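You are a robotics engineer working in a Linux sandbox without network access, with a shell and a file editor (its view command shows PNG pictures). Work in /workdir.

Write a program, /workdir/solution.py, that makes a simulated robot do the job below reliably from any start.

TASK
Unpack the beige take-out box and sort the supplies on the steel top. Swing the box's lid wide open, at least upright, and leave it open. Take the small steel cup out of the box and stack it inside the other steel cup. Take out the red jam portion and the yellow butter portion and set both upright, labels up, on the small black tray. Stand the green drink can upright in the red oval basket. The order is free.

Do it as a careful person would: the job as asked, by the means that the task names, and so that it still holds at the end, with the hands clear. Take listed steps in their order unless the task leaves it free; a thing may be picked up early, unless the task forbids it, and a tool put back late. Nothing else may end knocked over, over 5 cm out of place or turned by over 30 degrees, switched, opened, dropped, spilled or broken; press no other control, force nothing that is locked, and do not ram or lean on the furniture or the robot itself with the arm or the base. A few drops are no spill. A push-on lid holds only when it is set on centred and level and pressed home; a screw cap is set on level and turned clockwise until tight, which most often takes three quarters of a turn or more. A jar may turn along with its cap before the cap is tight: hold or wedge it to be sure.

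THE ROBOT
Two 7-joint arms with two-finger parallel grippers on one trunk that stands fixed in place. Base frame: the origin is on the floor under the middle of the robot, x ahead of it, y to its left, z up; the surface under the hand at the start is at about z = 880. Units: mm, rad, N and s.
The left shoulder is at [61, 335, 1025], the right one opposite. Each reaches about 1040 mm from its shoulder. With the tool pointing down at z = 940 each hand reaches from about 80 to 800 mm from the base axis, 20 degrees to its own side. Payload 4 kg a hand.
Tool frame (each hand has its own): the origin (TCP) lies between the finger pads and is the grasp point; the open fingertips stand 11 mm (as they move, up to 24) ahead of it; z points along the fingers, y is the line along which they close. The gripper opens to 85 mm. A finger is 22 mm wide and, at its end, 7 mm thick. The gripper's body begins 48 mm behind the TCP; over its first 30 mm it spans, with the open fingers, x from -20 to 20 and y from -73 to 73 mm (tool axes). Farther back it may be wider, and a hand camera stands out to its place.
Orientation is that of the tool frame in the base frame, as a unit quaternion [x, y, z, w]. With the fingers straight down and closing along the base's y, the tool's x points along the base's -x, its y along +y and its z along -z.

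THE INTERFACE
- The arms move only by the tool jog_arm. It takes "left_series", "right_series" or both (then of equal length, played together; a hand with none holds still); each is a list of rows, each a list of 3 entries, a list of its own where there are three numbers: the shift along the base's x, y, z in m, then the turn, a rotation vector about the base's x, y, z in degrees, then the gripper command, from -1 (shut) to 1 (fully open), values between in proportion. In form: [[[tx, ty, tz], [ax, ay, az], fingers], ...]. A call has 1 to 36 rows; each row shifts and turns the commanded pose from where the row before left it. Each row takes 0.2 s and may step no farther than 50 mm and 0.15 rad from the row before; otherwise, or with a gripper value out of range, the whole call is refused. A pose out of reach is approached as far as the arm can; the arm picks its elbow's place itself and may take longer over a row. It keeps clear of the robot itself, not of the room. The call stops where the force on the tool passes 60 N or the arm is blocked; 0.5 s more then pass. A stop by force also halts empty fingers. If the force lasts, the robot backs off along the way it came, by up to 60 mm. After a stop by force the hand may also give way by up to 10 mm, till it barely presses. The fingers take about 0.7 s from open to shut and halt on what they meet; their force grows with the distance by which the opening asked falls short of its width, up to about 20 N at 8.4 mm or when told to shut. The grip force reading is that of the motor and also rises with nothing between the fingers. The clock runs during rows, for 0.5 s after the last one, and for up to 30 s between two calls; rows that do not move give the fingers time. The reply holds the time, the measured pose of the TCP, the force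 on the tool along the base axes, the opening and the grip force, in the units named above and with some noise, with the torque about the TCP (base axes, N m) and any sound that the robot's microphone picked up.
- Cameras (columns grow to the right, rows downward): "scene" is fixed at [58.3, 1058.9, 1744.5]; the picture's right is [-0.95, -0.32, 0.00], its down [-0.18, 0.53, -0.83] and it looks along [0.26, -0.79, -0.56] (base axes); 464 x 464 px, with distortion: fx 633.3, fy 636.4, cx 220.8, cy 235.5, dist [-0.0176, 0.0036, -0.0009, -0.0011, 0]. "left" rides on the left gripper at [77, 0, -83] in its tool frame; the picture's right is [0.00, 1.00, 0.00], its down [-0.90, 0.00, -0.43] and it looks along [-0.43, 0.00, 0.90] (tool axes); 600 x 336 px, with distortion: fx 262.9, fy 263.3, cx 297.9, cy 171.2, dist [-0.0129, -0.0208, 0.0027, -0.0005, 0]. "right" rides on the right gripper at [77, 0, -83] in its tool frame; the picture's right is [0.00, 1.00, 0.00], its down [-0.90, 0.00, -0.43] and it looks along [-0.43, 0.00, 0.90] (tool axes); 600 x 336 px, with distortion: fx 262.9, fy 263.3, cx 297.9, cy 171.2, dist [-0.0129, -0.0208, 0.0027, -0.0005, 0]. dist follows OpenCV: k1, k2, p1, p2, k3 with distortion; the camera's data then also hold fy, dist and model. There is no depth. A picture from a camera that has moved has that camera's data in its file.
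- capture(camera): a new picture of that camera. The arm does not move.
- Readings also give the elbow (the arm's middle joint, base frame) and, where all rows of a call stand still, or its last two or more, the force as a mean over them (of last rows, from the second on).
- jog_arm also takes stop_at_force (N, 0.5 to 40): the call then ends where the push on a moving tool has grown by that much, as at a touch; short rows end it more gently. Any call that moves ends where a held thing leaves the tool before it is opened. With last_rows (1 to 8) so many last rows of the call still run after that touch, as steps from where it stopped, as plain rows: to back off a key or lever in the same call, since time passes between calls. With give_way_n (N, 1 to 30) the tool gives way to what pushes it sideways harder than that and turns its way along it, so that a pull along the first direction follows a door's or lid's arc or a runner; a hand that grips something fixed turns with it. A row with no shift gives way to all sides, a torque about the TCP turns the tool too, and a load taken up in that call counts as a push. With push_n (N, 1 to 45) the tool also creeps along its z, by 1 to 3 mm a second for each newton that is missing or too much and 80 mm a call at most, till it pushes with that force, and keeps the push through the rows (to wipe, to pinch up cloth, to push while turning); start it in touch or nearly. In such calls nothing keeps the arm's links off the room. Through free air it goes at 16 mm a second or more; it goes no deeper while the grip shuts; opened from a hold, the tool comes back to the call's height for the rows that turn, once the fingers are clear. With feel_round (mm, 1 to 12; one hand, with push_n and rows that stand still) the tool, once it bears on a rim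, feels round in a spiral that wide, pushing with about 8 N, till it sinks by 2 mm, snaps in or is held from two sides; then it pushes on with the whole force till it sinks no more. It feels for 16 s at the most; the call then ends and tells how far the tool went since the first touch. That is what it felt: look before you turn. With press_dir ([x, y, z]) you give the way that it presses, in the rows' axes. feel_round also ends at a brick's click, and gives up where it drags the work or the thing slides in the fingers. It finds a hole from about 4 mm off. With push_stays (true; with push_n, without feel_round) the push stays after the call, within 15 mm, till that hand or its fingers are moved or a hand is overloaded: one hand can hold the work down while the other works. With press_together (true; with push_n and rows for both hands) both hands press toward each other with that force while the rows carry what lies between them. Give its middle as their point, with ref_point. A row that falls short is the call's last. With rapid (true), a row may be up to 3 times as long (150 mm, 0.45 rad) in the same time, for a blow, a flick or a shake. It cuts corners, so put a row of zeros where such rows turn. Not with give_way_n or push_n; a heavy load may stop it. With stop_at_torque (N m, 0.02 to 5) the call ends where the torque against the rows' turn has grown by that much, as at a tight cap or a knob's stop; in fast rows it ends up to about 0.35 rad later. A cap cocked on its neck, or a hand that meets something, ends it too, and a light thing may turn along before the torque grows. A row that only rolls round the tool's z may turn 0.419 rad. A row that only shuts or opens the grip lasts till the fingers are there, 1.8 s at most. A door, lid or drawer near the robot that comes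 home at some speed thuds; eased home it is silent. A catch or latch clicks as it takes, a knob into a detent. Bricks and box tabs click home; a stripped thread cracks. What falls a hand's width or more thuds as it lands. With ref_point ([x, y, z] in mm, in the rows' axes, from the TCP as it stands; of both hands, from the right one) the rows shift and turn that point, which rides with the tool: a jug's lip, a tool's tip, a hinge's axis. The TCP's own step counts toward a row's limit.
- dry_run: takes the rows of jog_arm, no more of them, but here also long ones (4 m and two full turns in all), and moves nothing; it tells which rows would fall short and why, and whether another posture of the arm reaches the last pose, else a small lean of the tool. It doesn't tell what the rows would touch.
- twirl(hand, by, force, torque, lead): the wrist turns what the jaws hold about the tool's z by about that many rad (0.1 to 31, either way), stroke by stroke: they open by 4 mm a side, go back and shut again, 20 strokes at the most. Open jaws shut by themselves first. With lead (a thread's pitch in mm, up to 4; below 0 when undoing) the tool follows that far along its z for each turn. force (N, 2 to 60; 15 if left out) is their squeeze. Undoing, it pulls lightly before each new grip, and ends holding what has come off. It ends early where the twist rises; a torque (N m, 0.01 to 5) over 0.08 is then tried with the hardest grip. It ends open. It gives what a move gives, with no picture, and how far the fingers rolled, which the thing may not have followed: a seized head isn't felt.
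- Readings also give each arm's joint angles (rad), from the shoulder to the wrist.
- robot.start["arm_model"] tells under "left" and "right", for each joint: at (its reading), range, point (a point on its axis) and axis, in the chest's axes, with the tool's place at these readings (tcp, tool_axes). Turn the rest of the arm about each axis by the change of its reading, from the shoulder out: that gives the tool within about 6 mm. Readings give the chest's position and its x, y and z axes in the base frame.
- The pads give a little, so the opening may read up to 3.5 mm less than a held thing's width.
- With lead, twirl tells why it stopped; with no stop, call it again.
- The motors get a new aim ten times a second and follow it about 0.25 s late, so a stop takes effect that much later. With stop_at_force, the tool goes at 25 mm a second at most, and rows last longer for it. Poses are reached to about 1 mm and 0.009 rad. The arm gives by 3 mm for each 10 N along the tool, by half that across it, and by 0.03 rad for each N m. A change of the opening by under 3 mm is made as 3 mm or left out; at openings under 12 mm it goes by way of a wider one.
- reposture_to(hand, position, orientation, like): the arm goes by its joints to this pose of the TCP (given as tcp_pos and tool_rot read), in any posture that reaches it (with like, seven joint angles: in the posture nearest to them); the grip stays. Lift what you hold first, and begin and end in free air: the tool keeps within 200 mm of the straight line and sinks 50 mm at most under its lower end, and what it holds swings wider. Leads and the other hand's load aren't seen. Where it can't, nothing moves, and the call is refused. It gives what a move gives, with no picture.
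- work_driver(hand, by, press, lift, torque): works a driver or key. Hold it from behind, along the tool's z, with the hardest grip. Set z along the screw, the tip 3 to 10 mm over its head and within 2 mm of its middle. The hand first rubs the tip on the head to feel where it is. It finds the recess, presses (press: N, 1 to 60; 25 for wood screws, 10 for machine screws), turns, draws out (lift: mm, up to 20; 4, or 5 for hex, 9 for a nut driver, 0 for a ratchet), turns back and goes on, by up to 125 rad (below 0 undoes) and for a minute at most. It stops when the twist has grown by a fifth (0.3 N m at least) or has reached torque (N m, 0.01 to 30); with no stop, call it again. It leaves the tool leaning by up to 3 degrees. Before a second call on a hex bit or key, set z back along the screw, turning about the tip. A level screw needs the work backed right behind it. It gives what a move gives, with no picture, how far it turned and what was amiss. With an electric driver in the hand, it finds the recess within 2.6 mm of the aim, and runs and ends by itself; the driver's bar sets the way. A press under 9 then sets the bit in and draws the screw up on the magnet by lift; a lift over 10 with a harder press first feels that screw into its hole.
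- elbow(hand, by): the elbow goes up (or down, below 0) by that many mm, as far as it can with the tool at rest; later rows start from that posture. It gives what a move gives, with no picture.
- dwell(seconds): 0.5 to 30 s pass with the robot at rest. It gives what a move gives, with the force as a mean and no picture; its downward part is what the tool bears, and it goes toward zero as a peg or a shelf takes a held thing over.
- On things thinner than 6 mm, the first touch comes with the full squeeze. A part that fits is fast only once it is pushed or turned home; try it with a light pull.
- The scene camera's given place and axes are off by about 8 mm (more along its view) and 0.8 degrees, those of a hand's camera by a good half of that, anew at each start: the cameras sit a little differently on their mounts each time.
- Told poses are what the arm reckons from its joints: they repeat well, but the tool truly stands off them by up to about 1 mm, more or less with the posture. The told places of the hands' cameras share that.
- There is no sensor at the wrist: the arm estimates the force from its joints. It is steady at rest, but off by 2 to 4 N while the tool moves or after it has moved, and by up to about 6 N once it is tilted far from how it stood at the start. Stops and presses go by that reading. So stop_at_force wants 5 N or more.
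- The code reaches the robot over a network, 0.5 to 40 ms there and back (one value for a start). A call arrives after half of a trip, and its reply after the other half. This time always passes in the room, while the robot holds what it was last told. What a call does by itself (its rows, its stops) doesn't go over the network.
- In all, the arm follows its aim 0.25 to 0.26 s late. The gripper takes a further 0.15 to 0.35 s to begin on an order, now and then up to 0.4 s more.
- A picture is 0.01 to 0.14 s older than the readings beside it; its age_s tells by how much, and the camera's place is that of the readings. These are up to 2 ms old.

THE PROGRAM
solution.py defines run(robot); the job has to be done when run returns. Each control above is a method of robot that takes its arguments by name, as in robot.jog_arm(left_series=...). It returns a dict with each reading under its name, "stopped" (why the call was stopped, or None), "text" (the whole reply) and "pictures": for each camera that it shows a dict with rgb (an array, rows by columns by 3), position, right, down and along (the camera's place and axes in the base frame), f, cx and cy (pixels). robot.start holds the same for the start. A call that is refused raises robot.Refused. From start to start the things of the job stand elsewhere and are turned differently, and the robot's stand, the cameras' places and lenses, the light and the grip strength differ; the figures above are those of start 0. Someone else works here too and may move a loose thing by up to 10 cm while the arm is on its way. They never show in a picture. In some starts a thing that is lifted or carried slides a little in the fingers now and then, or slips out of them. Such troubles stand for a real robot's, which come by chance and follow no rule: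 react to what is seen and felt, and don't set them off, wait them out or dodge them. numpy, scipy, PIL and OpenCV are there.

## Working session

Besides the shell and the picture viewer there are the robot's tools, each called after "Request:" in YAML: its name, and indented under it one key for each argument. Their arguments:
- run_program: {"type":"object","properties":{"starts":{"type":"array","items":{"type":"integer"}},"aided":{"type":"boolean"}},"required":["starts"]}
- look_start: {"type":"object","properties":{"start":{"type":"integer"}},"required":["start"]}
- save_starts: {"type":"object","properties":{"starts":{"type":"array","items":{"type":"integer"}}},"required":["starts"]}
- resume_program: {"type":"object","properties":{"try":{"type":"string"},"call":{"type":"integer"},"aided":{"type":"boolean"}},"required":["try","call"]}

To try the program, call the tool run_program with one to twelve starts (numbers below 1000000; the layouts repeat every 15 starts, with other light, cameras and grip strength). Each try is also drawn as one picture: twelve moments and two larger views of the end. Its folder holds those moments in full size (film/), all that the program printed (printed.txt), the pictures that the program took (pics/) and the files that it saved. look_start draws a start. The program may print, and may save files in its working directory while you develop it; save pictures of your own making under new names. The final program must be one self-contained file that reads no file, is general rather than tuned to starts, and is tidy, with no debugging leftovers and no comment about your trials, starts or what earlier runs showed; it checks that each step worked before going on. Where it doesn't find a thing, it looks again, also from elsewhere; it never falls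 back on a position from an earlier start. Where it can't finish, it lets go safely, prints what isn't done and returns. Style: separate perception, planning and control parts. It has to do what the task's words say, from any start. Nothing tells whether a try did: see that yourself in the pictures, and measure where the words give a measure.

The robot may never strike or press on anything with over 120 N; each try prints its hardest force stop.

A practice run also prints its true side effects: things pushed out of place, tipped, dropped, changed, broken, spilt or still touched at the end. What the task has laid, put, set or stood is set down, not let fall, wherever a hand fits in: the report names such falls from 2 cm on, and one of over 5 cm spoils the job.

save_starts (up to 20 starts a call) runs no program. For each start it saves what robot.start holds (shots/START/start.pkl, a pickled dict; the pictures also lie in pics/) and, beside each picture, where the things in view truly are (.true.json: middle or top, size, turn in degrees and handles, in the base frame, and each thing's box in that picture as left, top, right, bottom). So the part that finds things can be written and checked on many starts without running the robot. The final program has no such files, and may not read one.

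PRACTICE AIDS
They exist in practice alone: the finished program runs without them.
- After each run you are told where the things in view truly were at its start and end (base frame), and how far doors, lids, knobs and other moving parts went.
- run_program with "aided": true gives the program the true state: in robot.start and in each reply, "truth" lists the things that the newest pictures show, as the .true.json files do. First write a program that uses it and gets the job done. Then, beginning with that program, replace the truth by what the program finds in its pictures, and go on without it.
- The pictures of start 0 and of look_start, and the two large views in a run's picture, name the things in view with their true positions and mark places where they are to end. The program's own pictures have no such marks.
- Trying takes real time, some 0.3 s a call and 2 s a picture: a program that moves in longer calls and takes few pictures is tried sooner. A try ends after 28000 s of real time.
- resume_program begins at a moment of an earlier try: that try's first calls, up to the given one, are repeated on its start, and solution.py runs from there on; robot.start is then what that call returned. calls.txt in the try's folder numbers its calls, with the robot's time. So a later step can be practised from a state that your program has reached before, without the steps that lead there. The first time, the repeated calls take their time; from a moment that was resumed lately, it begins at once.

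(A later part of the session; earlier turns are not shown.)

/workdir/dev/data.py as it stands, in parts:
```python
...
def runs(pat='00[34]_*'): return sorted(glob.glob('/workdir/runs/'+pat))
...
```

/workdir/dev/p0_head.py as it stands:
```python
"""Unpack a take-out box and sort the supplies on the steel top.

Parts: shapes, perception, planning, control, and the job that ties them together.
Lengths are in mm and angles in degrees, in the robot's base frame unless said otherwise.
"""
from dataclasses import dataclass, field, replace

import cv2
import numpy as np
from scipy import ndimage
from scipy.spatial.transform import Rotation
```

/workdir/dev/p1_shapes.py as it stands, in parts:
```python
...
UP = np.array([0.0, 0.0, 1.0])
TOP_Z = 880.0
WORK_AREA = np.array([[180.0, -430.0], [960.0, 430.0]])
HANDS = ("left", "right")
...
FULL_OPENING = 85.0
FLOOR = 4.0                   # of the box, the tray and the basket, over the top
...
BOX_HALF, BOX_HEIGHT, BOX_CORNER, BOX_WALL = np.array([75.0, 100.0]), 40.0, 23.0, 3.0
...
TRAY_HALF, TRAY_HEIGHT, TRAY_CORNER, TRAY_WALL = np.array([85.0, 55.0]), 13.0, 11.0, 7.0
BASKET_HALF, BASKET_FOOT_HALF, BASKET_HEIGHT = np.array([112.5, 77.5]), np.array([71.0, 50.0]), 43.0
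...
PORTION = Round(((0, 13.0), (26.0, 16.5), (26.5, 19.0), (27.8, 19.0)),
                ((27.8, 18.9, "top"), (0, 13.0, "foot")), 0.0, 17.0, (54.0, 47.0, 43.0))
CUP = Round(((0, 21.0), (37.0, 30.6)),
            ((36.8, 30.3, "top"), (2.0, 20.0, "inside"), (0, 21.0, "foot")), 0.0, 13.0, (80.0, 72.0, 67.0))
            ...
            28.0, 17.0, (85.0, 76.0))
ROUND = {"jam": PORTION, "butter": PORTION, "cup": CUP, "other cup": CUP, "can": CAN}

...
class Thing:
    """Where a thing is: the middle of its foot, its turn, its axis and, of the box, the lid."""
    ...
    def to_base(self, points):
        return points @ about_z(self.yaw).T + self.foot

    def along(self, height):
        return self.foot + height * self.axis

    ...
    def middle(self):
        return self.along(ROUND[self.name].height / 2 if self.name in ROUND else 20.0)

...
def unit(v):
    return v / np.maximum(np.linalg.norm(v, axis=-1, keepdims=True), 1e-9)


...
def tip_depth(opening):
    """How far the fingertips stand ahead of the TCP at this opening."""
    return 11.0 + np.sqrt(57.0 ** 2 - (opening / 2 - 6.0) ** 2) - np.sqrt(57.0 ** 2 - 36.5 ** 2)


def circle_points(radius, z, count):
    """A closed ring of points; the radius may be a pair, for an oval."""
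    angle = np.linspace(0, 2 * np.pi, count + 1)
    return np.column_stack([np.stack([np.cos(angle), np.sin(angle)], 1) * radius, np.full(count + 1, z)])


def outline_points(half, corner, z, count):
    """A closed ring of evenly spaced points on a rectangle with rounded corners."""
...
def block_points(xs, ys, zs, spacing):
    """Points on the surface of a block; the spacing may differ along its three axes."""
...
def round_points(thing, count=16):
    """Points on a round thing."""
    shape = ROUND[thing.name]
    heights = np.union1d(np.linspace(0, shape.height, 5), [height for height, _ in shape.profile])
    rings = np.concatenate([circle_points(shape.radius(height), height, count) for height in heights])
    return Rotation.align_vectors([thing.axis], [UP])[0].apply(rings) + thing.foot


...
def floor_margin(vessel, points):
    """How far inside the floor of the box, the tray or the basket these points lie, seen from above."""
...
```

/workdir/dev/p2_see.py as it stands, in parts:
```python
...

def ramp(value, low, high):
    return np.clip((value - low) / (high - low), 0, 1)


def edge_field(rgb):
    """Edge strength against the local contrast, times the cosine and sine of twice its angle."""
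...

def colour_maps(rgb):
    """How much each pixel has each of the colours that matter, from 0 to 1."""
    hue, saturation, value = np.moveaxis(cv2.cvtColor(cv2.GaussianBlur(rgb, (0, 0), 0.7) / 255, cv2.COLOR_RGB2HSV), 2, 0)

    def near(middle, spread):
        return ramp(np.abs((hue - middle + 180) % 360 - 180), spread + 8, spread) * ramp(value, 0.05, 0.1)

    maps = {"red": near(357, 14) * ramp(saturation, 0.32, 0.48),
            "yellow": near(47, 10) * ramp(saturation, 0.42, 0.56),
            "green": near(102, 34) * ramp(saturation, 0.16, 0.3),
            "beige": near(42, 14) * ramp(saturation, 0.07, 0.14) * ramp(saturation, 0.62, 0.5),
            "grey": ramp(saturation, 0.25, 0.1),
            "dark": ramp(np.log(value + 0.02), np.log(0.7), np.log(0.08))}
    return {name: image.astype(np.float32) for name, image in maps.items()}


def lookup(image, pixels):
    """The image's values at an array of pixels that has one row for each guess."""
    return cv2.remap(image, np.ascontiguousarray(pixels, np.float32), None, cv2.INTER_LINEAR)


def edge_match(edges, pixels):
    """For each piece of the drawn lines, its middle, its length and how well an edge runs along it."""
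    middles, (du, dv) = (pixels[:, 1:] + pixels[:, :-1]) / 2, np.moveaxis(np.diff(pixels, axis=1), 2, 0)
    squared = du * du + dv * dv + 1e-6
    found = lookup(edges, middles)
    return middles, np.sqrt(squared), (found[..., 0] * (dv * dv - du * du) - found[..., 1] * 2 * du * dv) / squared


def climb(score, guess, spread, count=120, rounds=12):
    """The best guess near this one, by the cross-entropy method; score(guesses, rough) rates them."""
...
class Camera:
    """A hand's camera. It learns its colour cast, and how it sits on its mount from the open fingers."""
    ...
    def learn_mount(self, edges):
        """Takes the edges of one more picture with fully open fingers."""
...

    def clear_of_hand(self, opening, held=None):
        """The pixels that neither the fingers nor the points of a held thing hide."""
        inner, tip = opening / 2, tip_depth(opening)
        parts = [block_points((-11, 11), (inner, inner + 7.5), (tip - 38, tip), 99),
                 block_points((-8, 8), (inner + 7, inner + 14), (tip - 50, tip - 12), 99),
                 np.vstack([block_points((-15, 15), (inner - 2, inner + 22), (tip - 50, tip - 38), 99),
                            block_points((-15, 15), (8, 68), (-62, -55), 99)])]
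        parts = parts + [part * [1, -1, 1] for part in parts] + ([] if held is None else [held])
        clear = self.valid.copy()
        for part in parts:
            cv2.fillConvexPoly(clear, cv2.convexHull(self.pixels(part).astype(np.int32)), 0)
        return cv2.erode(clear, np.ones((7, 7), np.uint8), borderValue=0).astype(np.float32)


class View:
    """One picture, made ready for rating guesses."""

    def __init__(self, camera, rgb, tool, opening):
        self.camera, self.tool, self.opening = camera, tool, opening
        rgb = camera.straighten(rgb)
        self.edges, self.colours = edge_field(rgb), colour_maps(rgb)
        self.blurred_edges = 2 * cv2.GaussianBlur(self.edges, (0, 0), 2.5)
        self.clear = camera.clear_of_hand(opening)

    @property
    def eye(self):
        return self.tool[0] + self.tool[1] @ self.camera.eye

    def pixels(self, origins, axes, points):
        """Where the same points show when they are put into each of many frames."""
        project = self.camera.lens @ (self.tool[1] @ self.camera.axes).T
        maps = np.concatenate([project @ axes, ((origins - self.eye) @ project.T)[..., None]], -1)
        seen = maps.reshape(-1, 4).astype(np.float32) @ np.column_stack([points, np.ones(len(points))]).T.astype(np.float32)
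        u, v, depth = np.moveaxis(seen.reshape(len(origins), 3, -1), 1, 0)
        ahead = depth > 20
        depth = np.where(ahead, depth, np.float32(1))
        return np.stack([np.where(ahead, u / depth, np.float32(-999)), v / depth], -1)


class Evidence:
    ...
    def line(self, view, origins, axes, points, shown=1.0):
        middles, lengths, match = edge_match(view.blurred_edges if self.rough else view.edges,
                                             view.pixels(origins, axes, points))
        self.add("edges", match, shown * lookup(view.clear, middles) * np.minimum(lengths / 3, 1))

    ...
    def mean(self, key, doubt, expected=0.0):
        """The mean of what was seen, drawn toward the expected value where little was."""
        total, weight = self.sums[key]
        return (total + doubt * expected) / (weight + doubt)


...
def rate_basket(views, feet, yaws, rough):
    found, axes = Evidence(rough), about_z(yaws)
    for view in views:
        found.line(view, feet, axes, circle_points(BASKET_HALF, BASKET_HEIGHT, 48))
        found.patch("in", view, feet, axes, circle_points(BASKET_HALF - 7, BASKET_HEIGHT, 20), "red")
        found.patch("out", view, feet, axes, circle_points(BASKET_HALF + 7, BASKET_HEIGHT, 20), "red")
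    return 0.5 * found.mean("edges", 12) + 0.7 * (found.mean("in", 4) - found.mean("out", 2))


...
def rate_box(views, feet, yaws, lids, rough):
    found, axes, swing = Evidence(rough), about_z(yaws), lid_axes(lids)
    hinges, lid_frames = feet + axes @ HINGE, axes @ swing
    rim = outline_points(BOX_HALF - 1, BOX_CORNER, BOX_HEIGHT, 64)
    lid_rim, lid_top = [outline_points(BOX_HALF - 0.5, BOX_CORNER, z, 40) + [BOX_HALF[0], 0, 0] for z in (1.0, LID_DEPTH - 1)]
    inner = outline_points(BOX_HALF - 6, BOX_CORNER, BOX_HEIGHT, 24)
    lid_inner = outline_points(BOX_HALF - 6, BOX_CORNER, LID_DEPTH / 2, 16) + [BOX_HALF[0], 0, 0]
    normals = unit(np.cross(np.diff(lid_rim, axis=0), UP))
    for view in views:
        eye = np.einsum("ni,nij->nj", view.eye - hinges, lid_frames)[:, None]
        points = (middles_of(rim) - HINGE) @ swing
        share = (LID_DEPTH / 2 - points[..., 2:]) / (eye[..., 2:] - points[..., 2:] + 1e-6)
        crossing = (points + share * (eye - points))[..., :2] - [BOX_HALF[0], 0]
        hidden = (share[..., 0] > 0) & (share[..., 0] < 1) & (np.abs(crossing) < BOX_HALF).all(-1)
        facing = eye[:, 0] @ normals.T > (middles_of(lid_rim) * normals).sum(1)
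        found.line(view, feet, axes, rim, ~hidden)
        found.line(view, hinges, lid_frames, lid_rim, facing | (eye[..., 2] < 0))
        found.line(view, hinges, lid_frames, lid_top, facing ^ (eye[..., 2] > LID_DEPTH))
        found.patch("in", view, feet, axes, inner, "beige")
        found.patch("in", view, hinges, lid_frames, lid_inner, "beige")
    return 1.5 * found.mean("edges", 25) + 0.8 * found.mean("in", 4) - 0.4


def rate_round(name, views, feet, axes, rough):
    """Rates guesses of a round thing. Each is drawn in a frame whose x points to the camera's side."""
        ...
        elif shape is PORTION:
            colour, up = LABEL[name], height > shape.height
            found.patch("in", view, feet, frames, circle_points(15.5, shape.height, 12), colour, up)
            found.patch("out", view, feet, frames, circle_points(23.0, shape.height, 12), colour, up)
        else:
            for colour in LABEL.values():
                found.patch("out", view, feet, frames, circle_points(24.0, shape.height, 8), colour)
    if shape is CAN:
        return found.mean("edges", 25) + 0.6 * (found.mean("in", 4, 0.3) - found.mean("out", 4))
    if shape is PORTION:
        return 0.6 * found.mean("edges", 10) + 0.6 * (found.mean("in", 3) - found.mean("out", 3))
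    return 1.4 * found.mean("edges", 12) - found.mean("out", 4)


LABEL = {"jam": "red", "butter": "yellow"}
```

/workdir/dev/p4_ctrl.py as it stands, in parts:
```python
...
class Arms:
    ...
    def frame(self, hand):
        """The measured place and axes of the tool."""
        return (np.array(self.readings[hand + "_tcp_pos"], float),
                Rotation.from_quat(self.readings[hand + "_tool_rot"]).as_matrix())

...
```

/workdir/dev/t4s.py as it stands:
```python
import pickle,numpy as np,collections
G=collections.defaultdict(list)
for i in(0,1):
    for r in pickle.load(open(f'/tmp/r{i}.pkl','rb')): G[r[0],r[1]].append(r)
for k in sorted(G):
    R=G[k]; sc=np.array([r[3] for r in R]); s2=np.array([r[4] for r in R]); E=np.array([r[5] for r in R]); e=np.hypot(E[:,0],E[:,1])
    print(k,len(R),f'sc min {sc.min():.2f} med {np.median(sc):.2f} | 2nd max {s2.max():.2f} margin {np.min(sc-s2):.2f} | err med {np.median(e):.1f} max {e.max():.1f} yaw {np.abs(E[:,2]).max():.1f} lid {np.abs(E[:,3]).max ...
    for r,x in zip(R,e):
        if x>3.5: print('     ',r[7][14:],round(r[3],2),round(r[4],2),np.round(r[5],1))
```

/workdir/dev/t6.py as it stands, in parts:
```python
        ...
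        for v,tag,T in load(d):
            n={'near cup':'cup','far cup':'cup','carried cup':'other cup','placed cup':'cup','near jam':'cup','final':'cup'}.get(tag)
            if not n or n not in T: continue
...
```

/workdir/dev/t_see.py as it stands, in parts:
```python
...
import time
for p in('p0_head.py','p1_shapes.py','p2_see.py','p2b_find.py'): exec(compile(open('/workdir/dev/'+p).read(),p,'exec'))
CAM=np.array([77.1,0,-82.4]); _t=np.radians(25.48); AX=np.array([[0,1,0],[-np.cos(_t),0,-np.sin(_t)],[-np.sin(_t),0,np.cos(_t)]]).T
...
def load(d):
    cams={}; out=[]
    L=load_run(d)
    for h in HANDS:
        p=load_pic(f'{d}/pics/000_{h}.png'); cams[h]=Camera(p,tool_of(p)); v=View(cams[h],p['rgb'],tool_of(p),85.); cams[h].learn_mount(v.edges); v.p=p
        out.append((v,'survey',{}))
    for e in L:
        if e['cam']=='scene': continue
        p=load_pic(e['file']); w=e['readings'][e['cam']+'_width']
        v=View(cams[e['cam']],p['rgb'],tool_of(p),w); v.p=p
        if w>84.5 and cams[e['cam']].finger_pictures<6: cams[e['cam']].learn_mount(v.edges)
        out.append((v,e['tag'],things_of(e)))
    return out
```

```bash
cd /workdir/dev && python3 - <<'E'
s=open('p2_see.py').read()
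s=s.replace('''def colour_maps(rgb):''','''def forgiving(edges):
    """The edge field with faint and strong edges made more alike, and a pixel wider."""
    strength = np.minimum(np.linalg.norm(edges, axis=2) / 0.5, 1)
    strength = np.maximum(strength, 0.8 * cv2.dilate(strength, cv2.getStructuringElement(cv2.MORPH_CROSS, (3, 3))))
    return unit(cv2.GaussianBlur(edges, (0, 0), 0.7)) * strength[..., None]


def colour_maps(rgb):''')
s=s.replace('''        self.edges, self.colours = edge_field(rgb), colour_maps(rgb)
        self.blurred_edges = 2 * cv2.GaussianBlur(self.edges, (0, 0), 2.5)
        self.clear = camera.clear_of_hand(opening)
''','''        self.sharp_edges, self.colours = edge_field(rgb), colour_maps(rgb)
        self.edges = forgiving(self.sharp_edges)
        self.blurred_edges = 1.5 * cv2.GaussianBlur(self.edges, (0, 0), 2.5)
        self.clear = camera.clear_of_hand(opening)

    def behind(self, thing):
        """This view without the pixels that a round thing hides."""
        view = copy.copy(self)
        view.clear = self.clear.copy()
        pixels = self.pixels(np.zeros((1, 3)), np.eye(3)[None], round_points(thing))[0]
        if np.abs(pixels).max() < 999:
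            blot(view.clear, pixels)
        return view
''')
a=s.index('    def clear_of_hand'); b=s.index('class View:')
s=s[:a]+'''    def clear_of_hand(self, opening):
        """The pixels that the fingers don't hide."""
        inner, tip = opening / 2, tip_depth(opening)
        parts = [block_points((-11, 11), (inner, inner + 7.5), (tip - 38, tip), 99),
                 block_points((-8, 8), (inner + 7, inner + 14), (tip - 50, tip - 12), 99),
                 np.vstack([block_points((-15, 15), (inner - 2, inner + 22), (tip - 50, tip - 38), 99),
                            block_points((-15, 15), (8, 68), (-62, -55), 99)])]
        clear = cv2.erode(self.valid, np.ones((5, 5), np.uint8), borderValue=0).astype(np.float32)
        for part in parts:
            blot(clear, self.pixels(part))
            blot(clear, self.pixels(part * [1, -1, 1]))
        return clear


'''+s[b:]
s=s.replace('''def edge_match(edges''','''def blot(mask, pixels):
    """Rubs out the convex hull of the pixels, and a little more."""
    hull = cv2.convexHull(pixels.astype(np.int32))
    cv2.fillConvexPoly(mask, hull, 0)
    cv2.polylines(mask, [hull], True, 0, 6)


def edge_match(edges''')
s=s.replace('''            "grey": ramp(saturation, 0.25, 0.1),\n''','')
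s=s.replace('''\n\nLABEL = {"jam": "red", "butter": "yellow"}\n''','\n\n')
s=s.replace('''def ramp(value''','''LABEL = {"jam": "red", "butter": "yellow"}


def ramp(value''',1)
s=s.replace("return 0.5 * found.mean(\"edges\", 12) + 0.7 *","return 0.5 * found.mean(\"edges\", 12) + 0.6 *")
s=s.replace("return 1.5 * found.mean(\"edges\", 25) + 0.8 * found.mean(\"in\", 4) - 0.4","return found.mean(\"edges\", 25) + 0.8 * found.mean(\"in\", 4) - 0.55")
s=s.replace("return 1.4 * found.mean(\"edges\", 12) - found.mean(\"out\", 4)","return 1.3 * found.mean(\"edges\", 12) - found.mean(\"out\", 4)")
s=s.replace("return found.mean(\"edges\", 25) + 0.6 * (found.mean(\"in\", 4, 0.3)","return found.mean(\"edges\", 25) + 0.5 * (found.mean(\"in\", 4, 0.3)")
s=s.replace("rim = outline_points(BOX_HALF - 1, BOX_CORNER, BOX_HEIGHT, 64)","rim, inner_rim = [outline_points(BOX_HALF - inset, BOX_CORNER - inset, BOX_HEIGHT, 56) for inset in (0.2, 2.4)]")
s=s.replace("        found.line(view, feet, axes, rim, ~hidden)\n","        found.line(view, feet, axes, rim, 0.7 * ~hidden)\n        if not rough:\n            found.line(view, feet, axes, inner_rim, 0.5 * ~hidden)\n")
open('p2_see.py','w').write(s)
h=open('p0_head.py').read().replace('from dataclasses','import copy\nfrom dataclasses').replace('from scipy import ndimage\n','')
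open('p0_head.py','w').write(h)
t=open('t_see.py').read().replace('learn_mount(v.edges)','learn_mount(v.sharp_edges)'); open('t_see.py','w').write(t)
E
cat > p2b_find.py <<'E'
def grid(*axes):
    return np.stack(np.meshgrid(*axes, indexing="ij"), -1).reshape(-1, len(axes))


def in_batches(function, guesses, size=4000):
    parts = [function(guesses[first:first + size]) for first in range(0, len(guesses), size)]
    return np.concatenate(parts) if parts else np.zeros(0)


def best_share(views, places, offsets, colour=None):
    """For each place, the largest share of the points round it that one view shows, or shows in a colour."""
    def share(part):
        axes = np.broadcast_to(np.eye(3), (len(part), 3, 3))
        return np.max([lookup(view.colours[colour] if colour else view.clear, view.pixels(part, axes, offsets)).mean(1)
                       for view in views], axis=0)
    return in_batches(share, places)


def search(score, guesses, spread, tries=5):
    """Climbs from the best few of many guesses and gives the highest summit."""
    rough, summits = in_batches(lambda part: score(part, True), guesses), []
    while len(summits) < tries and np.isfinite(rough).any():
        start = guesses[rough.argmax()]
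        rough[(np.abs(guesses - start) <= 2.5 * spread).all(1)] = -np.inf
        summits.append(climb(score, start, spread))
    return max(summits, key=lambda summit: score(summit[None], False)[0])


def rim_points(name):
    """The upper edge of an upright thing, in its own frame."""
    if name in ROUND:
        return circle_points(ROUND[name].width / 2, ROUND[name].height, 16)
    if name == "basket":
        return circle_points(BASKET_HALF, BASKET_HEIGHT, 16)
    if name == "tray":
        return outline_points(TRAY_HALF, TRAY_CORNER, TRAY_HEIGHT, 32)
    return outline_points(BOX_HALF, BOX_CORNER, BOX_HEIGHT, 32)


HINTS = {"box": (circle_points(45.0, BOX_HEIGHT, 8), "beige", 0.3),
         "basket": (circle_points(55.0, BASKET_HEIGHT, 8), "red", 0.2),
         "tray": (circle_points(35.0, TRAY_HEIGHT, 8), "dark", 0.12),
         "jam": (circle_points(13.0, PORTION.height, 8), "red", 0.3),
         "butter": (circle_points(13.0, PORTION.height, 8), "yellow", 0.3)}
GOOD_SCORE = {"box": 0.5, "basket": 0.55, "tray": 0.65, "can": 0.5, "jam": 0.55, "butter": 0.55, "cup": 0.42,
              "other cup": 0.42}


def find_standing(name, views, places, step, floor_at, yaws, lids, last=None):
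    """The best-rated way for a thing to stand at one of the places, as (score, thing).

    Where the views leave something open, it stays as it was last seen.
    """
    def rate(guesses, rough):
        feet = np.column_stack([guesses[:, :2], floor_at(guesses[:, :2])])
        if name in ROUND:
            return rate_round(name, views, feet, np.broadcast_to(UP, feet.shape), rough)
        if name == "box":
            return rate_box(views, feet, guesses[:, 2], guesses[:, 3], rough)
        return (rate_tray if name == "tray" else rate_basket)(views, feet, guesses[:, 2], rough)

    def score(guesses, rough):
        if last is None:
            return rate(guesses, rough)
        change = np.linalg.norm(guesses - [*last.foot[:2], last.yaw, last.lid][:guesses.shape[1]], axis=1)
        return rate(guesses, rough) + 0.06 * np.exp(-change ** 2 / 72) - 0.0003 * change

    if name in HINTS:
        offsets, colour, least = HINTS[name]
        places = places[best_share(views, places, offsets, colour) > least]
    if not len(places):
        return 0.0, None
    more = [] if name in ROUND else [np.arange(*yaws, 0.9 * step)] + [lids] * (name == "box")
    guesses = grid(np.arange(len(places)), *more)
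    guesses = np.column_stack([places[guesses[:, 0].astype(int), :2], guesses[:, 1:]])
    best = search(score, guesses, np.array([step, step, 0.9 * step, 6.0][:guesses.shape[1]]))
    yaw, lid = [*best[2:], 0.0, 0.0][:2]
    thing = Thing(name, np.array([*best[:2], floor_at(best[None, :2])[0]]), yaw, lid=lid)
    return float(rate(best[None], False)[0]), thing


def refine_round(thing, views, shift=2.5, lean=4.0):
    """Fits the place and the axis of a round thing freely, near the given ones; gives (score, thing)."""
    shape = ROUND[thing.name]
    across = Rotation.align_vectors([thing.axis], [UP])[0].as_matrix()[:, :2].T

    def placed(changes):
        axes = unit(thing.axis + np.radians(changes[:, 3:]) @ across)
        return thing.along(shape.height) + changes[:, :3] - shape.height * axes, axes

    spread = np.array([shift] * 3 + [lean] * 2)
    best = climb(lambda changes, rough: rate_round(thing.name, views, *placed(changes), rough)
                 - 0.01 * np.sqrt(((changes / spread) ** 2).sum(1) + 0.1), np.zeros(5), spread, 320, 18)
    feet, axes = placed(best[None])
    return float(rate_round(thing.name, views, feet, axes, False)[0]), Thing(thing.name, feet[0], axis=axes[0])


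class Scene:
    """What the hands' cameras have shown of the things."""

    def __init__(self, robot):
        self.robot = robot
        self.things = {}
        self.cameras = {hand: Camera(robot.start["pictures"][hand], tool_frame(robot.start, hand)) for hand in HANDS}

    def view(self, hand, picture, readings):
        camera, opening = self.cameras[hand], readings[hand + "_width"]
        view = View(camera, picture["rgb"], tool_frame(readings, hand), opening)
        if opening > FULL_OPENING - 0.5 and camera.finger_pictures < 8:
            camera.learn_mount(view.sharp_edges)
        return view

    def start_views(self):
        return [self.view(hand, self.robot.start["pictures"][hand], self.robot.start) for hand in HANDS]

    def capture(self, hand, readings):
        return self.view(hand, self.robot.capture(camera=hand)["pictures"][hand], readings)

    def others(self, *names):
        return [thing for name, thing in self.things.items() if name not in names]

    def floor_at(self, xy):
        """The height that a small thing stands at in these places."""
        points = np.column_stack([xy, np.full(len(xy), TOP_Z)])
        raised = [floor_margin(vessel, points) > 0 for vessel in self.others(*ROUND)]
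        return TOP_Z + FLOOR * np.any([np.zeros(len(xy), bool), *raised], axis=0)

    def free_places(self, name, places):
        """Leaves out the places that other things take up."""
        for other in self.others(name):
            if other.name in ROUND and name in ROUND and other.foot[2] < TOP_Z + 2 * FLOOR:
                places = places[np.linalg.norm((places - other.middle)[:, :2], axis=1) > ROUND[other.name].width / 2 + 6]
            elif other.name not in ROUND and (name == "other cup" or name not in ROUND):
                places = places[floor_margin(other, places) < -10]
        return places

    def find(self, name, views, reach=None, lids=None):
        """Looks for an upright thing anywhere, or within reach of where it was last; tells if it is there."""
        last = self.things.get(name) if reach else None
        area = last.middle[:2] + [[-reach], [reach]] if last else WORK_AREA
        distance = min(np.linalg.norm(view.eye - np.clip(view.eye, [*area[0], 0], [*area[1], TOP_Z + 40])) for view in views)
        step = np.clip(distance / 55, 2.0, 5.0) * (1 if name in ROUND else 1.6 if name == "tray" else 2.2)
        floor_at = self.floor_at if name in ROUND else lambda xy: np.full(len(xy), TOP_Z)
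        places = grid(*[np.arange(low, high + step, step) for low, high in area.T])
        places = self.free_places(name, np.column_stack([places, floor_at(places)]))
        if ROUND.get(name) is CUP and "can" in self.things:
            views = [view.behind(self.things["can"]) for view in views]
        if name in ROUND or not last:
            core = rim_points(name) * ([1, 1, 1] if name in ROUND else [0.6, 0.6, 1])
            places = places[best_share(views, places, core) > (0.3 if last else 0.7)]
        yaws = (last.yaw - 18, last.yaw + 19) if last else (-90, 90)
        lids = lids if lids is not None else [last.lid] if last else [25.0, 70.0, 115.0]
        score, thing = find_standing(name, views, places, step, floor_at, yaws, lids, last)
        return self.accept(score, thing, last)

    def accept(self, score, thing, last):
        if thing is None:
            return False
        as_before = last is not None and np.linalg.norm(thing.foot - last.foot) < 6
        if score < GOOD_SCORE[thing.name] - 0.1 * as_before:
            return False
        self.things[thing.name] = thing
        return True

    def in_view(self, name, view, least=0.5):
        thing = self.things[name]
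        return best_share([view], np.zeros((1, 3)), thing.to_base(rim_points(name)))[0] > least


E
cat >> p1_shapes.py <<'E'
def tool_frame(readings, hand):
    """The measured place and axes of a tool."""
    return np.array(readings[hand + "_tcp_pos"], float), Rotation.from_quat(readings[hand + "_tool_rot"]).as_matrix()


E
cat > t4.py <<'E'
from t_see import *
import t_see
res=[]; last={}
_f=t_see.find_standing
def spy(name,views,places,step,floor_at,yaws,lids,l=None):
    r=_f(name,views,places,step,floor_at,yaws,lids,l); last['r']=r
    far=places[np.linalg.norm(places[:,:2]-last['t'].foot[:2],axis=1)>(45 if name in ROUND else 30)]
    s,t=_f(name,views,far,step,floor_at,yaws,lids,None)
    last['2']=s if t is not None and np.linalg.norm(t.foot-last['t'].foot)>15 else 0
    return r
t_see.find_standing=spy
for d in runs()[int(sys.argv[1])::2]:
    L=load(d); known={}; S=Scene.__new__(Scene); S.things={}
    vs=[v for v,tag,T in L if tag=='survey']
    for v,tag,t in L:
        if tag=='survey': known.update(t)
    def rec(n,w,t,f):
        sc,b=last['r']
        res.append((n,w,d[-11:],sc,last['2'],np.array([*(b.foot-t.foot)[:2],((b.yaw-t.yaw+90)%180-90) if n not in ROUND else 0,b.lid-t.lid]) if b else np.full(4,99.),0,f))
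    for n in('box','basket','can','tray','other cup'):
        last['t']=known[n]; S.find(n,vs); rec(n,'survey',known[n],d)
    for v,tag,T in L:
        known.update(T); w=tag.split()
        names=[]
        if w[0] in('far','near','placed'): names=[w[1]]+(['box'] if w[0]!='placed' and w[1]!='can' else [])
        if w[0] in('carried',): names=[{'can':'basket','cup':'other cup'}.get(w[1],'tray')]
        if tag=='placed cup': names=[]
        if w[0] in('lid0','lid1','lid2'): names=['box']
        if w[0] in('carried','placed') and w[1] in T and w[1]!='cup' and w[0]=='placed': pass
        if w[0]=='carried' and w[1] in T: v=v.behind(T[w[1]])
        for n in names:
            if n not in T: continue
            t=T[n]; S.things=dict(known); S.things[n]=replace(t,foot=t.foot+[2.3,-1.7,0],yaw=t.yaw+1); last['t']=t
            S.find(n,[v],110); rec(n,w[0],t,v.p['file'])
        if w[0] in('held','carried') and w[1] in T or tag=='placed cup' and 'cup' in T:
            t=T[w[1]]; v=[x for x in L if x[0].p['file']==v.p['file']][0][0]
            sc,b=refine_round(replace(t,foot=t.foot+[2,-1,3]),[v]); h=ROUND[t.name].height
            res.append((t.name,'fit '+w[0],d[-11:],sc,0,np.array([*(b.foot-t.foot)[:2],b.lean,(b.foot-t.foot)[2]]),0,v.p['file']))
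pickle.dump(res,open(f'/tmp/r{sys.argv[1]}.pkl','wb'))
E
export OMP_NUM_THREADS=1 OPENBLAS_NUM_THREADS=1; (timeout 570 python3 t4.py 0 > /tmp/a0 2>&1 & timeout 570 python3 t4.py 1 > /tmp/a1 2>&1; wait); cat /tmp/a0 /tmp/a1; python3 t4s.py
```

```text
('basket', 'carried') 17 sc min 0.35 med 0.75 | 2nd max 0.35 margin 0.00 | err med 0.7 max 32.0 yaw 30.3 lid 0.0 t 0.0
      004_start3/pics/023_right.png 0.35 0.35 [21.3 23.8 30.3  0. ]
('basket', 'survey') 16 sc min 1.00 med 1.03 | 2nd max 0.00 margin 1.00 | err med 1.5 max 2.8 yaw 1.2 lid 0.0 t 0.0
('box', 'far') 45 sc min 0.56 med 0.67 | 2nd max 0.00 margin 0.56 | err med 1.2 max 2.6 yaw 0.8 lid 2.1 t 0.0
('box', 'lid0') 16 sc min 0.74 med 0.84 | 2nd max 0.53 margin 0.21 | err med 1.3 max 4.3 yaw 1.1 lid 0.4 t 0.0
      004_start12/pics/036_left.png 0.86 0 [-4.2 -0.7  0.1  0.2]
      004_start5/pics/037_left.png 0.74 0 [-3.4  1.3  0.6  0.1]
('box', 'lid1') 16 sc min 0.62 med 0.74 | 2nd max 0.00 margin 0.62 | err med 1.8 max 4.2 yaw 1.6 lid 0.2 t 0.0
      004_start1/pics/038_right.png 0.75 0 [-3.5  2.3  1.6  0. ]
      004_start5/pics/040_left.png 0.62 0 [-3.8  0.8  1.3 -0.2]
      003_start6/pics/040_left.png 0.69 0 [-3.8  0.5  0.7 -0.1]
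('box', 'lid2') 16 sc min 0.73 med 0.74 | 2nd max 0.43 margin 0.32 | err med 1.9 max 2.9 yaw 0.8 lid 2.6 t 0.0
('box', 'near') 47 sc min 0.40 med 0.57 | 2nd max 0.50 margin 0.07 | err med 1.0 max 2.3 yaw 1.0 lid 5.8 t 0.0
('box', 'survey') 16 sc min 0.89 med 0.92 | 2nd max 0.00 margin 0.89 | err med 1.5 max 2.4 yaw 0.8 lid 0.9 t 0.0
('butter', 'far') 16 sc min 0.79 med 0.92 | 2nd max 0.00 margin 0.79 | err med 0.6 max 1.8 yaw 0.0 lid 0.0 t 0.0
('butter', 'fit carried') 16 sc min 0.00 med 0.82 | 2nd max 0.00 margin 0.00 | err med 2.1 max 4.1 yaw 6.8 lid 3.6 t 0.0
      004_start11/pics/058_left.png 0.78 0 [-2.2  3.4  6.8 -3.6]
('butter', 'fit held') 16 sc min 0.77 med 0.82 | 2nd max 0.00 margin 0.77 | err med 1.9 max 4.9 yaw 7.4 lid 2.8 t 0.0
      004_start12/pics/054_left.png 0.8 0 [-0.4  4.9  7.4 -2.8]
      004_start7/pics/056_left.png 0.89 0 [ 0.9  3.7  6.9 -1.6]
      004_start7/pics/074_left.png 0.87 0 [-0.7  4.1  6.4 -1.4]
('butter', 'near') 17 sc min 0.71 med 0.87 | 2nd max 0.80 margin 0.00 | err med 0.6 max 30.4 yaw 0.0 lid 0.0 t 0.0
      004_start7/pics/050_left.png 0.8 0.8 [30.3 -2.9  0.   0. ]
('butter', 'placed') 15 sc min 0.00 med 0.86 | 2nd max 0.00 margin 0.00 | err med 0.8 max 140.0 yaw 99.0 lid 99.0 t 0.0
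      004_start7/pics/084_left.png 0.0 0 [99. 99. 99. 99.]
('can', 'far') 17 sc min 0.67 med 1.00 | 2nd max 0.34 margin 0.41 | err med 0.9 max 2.1 yaw 0.0 lid 0.0 t 0.0
('can', 'fit carried') 17 sc min 0.59 med 0.88 | 2nd max 0.00 margin 0.59 | err med 1.5 max 12.2 yaw 7.3 lid 7.7 t 0.0
      004_start8/pics/024_right.png 0.85 0 [ 9.4 -7.7  7.3  7.7]
      003_start10/pics/024_right.png 0.59 0 [ 7.3 -1.3  4.3  2.8]
('can', 'fit held') 17 sc min 0.87 med 0.94 | 2nd max 0.00 margin 0.87 | err med 1.1 max 2.4 yaw 0.7 lid 2.7 t 0.0
('can', 'near') 23 sc min 0.68 med 1.00 | 2nd max 0.37 margin 0.44 | err med 0.6 max 13.2 yaw 0.0 lid 0.0 t 0.0
      004_start14/pics/018_right.png 0.96 0.24 [  4.6 -12.4   0.    0. ]
('can', 'placed') 16 sc min 0.61 med 0.81 | 2nd max 0.33 margin 0.32 | err med 0.9 max 1.8 yaw 0.0 lid 0.0 t 0.0
('can', 'survey') 16 sc min 0.97 med 1.03 | 2nd max 0.46 margin 0.63 | err med 2.1 max 2.5 yaw 0.0 lid 0.0 t 0.0
('cup', 'far') 14 sc min 0.63 med 0.78 | 2nd max 0.31 margin 0.45 | err med 1.7 max 2.5 yaw 0.0 lid 0.0 t 0.0
('cup', 'fit carried') 14 sc min 0.64 med 0.76 | 2nd max 0.00 margin 0.64 | err med 1.5 max 2.5 yaw 4.0 lid 1.8 t 0.0
('cup', 'fit held') 14 sc min 0.62 med 0.67 | 2nd max 0.00 margin 0.62 | err med 1.7 max 3.9 yaw 2.6 lid 1.7 t 0.0
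      004_start12/pics/097_left.png 0.66 0 [-3.9  0.3  1.9  1.3]
('cup', 'fit placed') 14 sc min 0.59 med 0.83 | 2nd max 0.00 margin 0.59 | err med 2.7 max 10.0 yaw 7.6 lid 8.5 t 0.0
      004_start1/pics/129_left.png 0.82 0 [-4.7 -0.9  4.3  3.4]
      004_start8/pics/107_left.png 0.81 0 [-5.1 -0.5  4.6  5. ]
      004_start11/pics/108_left.png 0.6 0 [-2.2  2.9  5.5  0.9]
      004_start13/pics/107_left.png 0.8 0 [-10.    0.    7.1   8.5]
      004_start4/pics/107_left.png 0.86 0 [-5.5  0.2  7.6  4.2]
('cup', 'near') 14 sc min 0.66 med 0.75 | 2nd max 0.29 margin 0.37 | err med 1.2 max 2.8 yaw 0.0 lid 0.0 t 0.0
('jam', 'far') 15 sc min 0.80 med 0.94 | 2nd max 0.47 margin 0.42 | err med 0.8 max 1.4 yaw 0.0 lid 0.0 t 0.0
('jam', 'fit carried') 15 sc min 0.00 med 0.83 | 2nd max 0.00 margin 0.00 | err med 1.8 max 4.0 yaw 15.5 lid 4.5 t 0.0
      004_start3/pics/098_right.png 0.86 0 [-3.8 -0.6 15.5  4.5]
      004_start4/pics/079_left.png 0.81 0 [ 1.7  3.7  7.6 -2.1]
('jam', 'fit held') 15 sc min 0.69 med 0.83 | 2nd max 0.00 margin 0.69 | err med 2.0 max 5.7 yaw 8.7 lid 3.2 t 0.0
      004_start12/pics/075_right.png 0.83 0 [-2.3 -4.6  8.7 -2.9]
      004_start3/pics/095_right.png 0.84 0 [-1.4 -5.5  8.2 -3.2]
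      004_start4/pics/076_left.png 0.78 0 [ 1.   3.7  8.2 -2.1]
('jam', 'near') 16 sc min 0.72 med 0.88 | 2nd max 0.45 margin 0.39 | err med 0.7 max 1.4 yaw 0.0 lid 0.0 t 0.0
('jam', 'placed') 15 sc min 0.00 med 0.91 | 2nd max 0.29 margin 0.00 | err med 1.2 max 140.0 yaw 99.0 lid 99.0 t 0.0
      004_start1/pics/087_left.png 0.0 0 [99. 99. 99. 99.]
('other cup', 'carried') 14 sc min 0.39 med 0.78 | 2nd max 0.51 margin 0.14 | err med 1.1 max 2.3 yaw 0.0 lid 0.0 t 0.0
('other cup', 'survey') 16 sc min 0.61 med 0.82 | 2nd max 0.36 margin 0.33 | err med 2.3 max 4.1 yaw 0.0 lid 0.0 t 0.0
      004_start13 0.81 0.29 [-3.9  1.2  0.   0. ]
('tray', 'carried') 31 sc min 0.74 med 0.92 | 2nd max 0.67 margin 0.12 | err med 0.9 max 8.2 yaw 1.0 lid 0.0 t 0.0
      004_start2/pics/061_left.png 0.9 0 [ 0.9 -4.7  0.1  0. ]
      004_start7/pics/058_left.png 0.74 0 [ 8.  -1.7 -0.5  0. ]
('tray', 'survey') 16 sc min 0.98 med 1.11 | 2nd max 0.69 margin 0.33 | err med 2.7 max 3.6 yaw 0.6 lid 0.0 t 0.0
      004_start13 1.08 0 [-3.2 -1.8  0.5  0. ]
```

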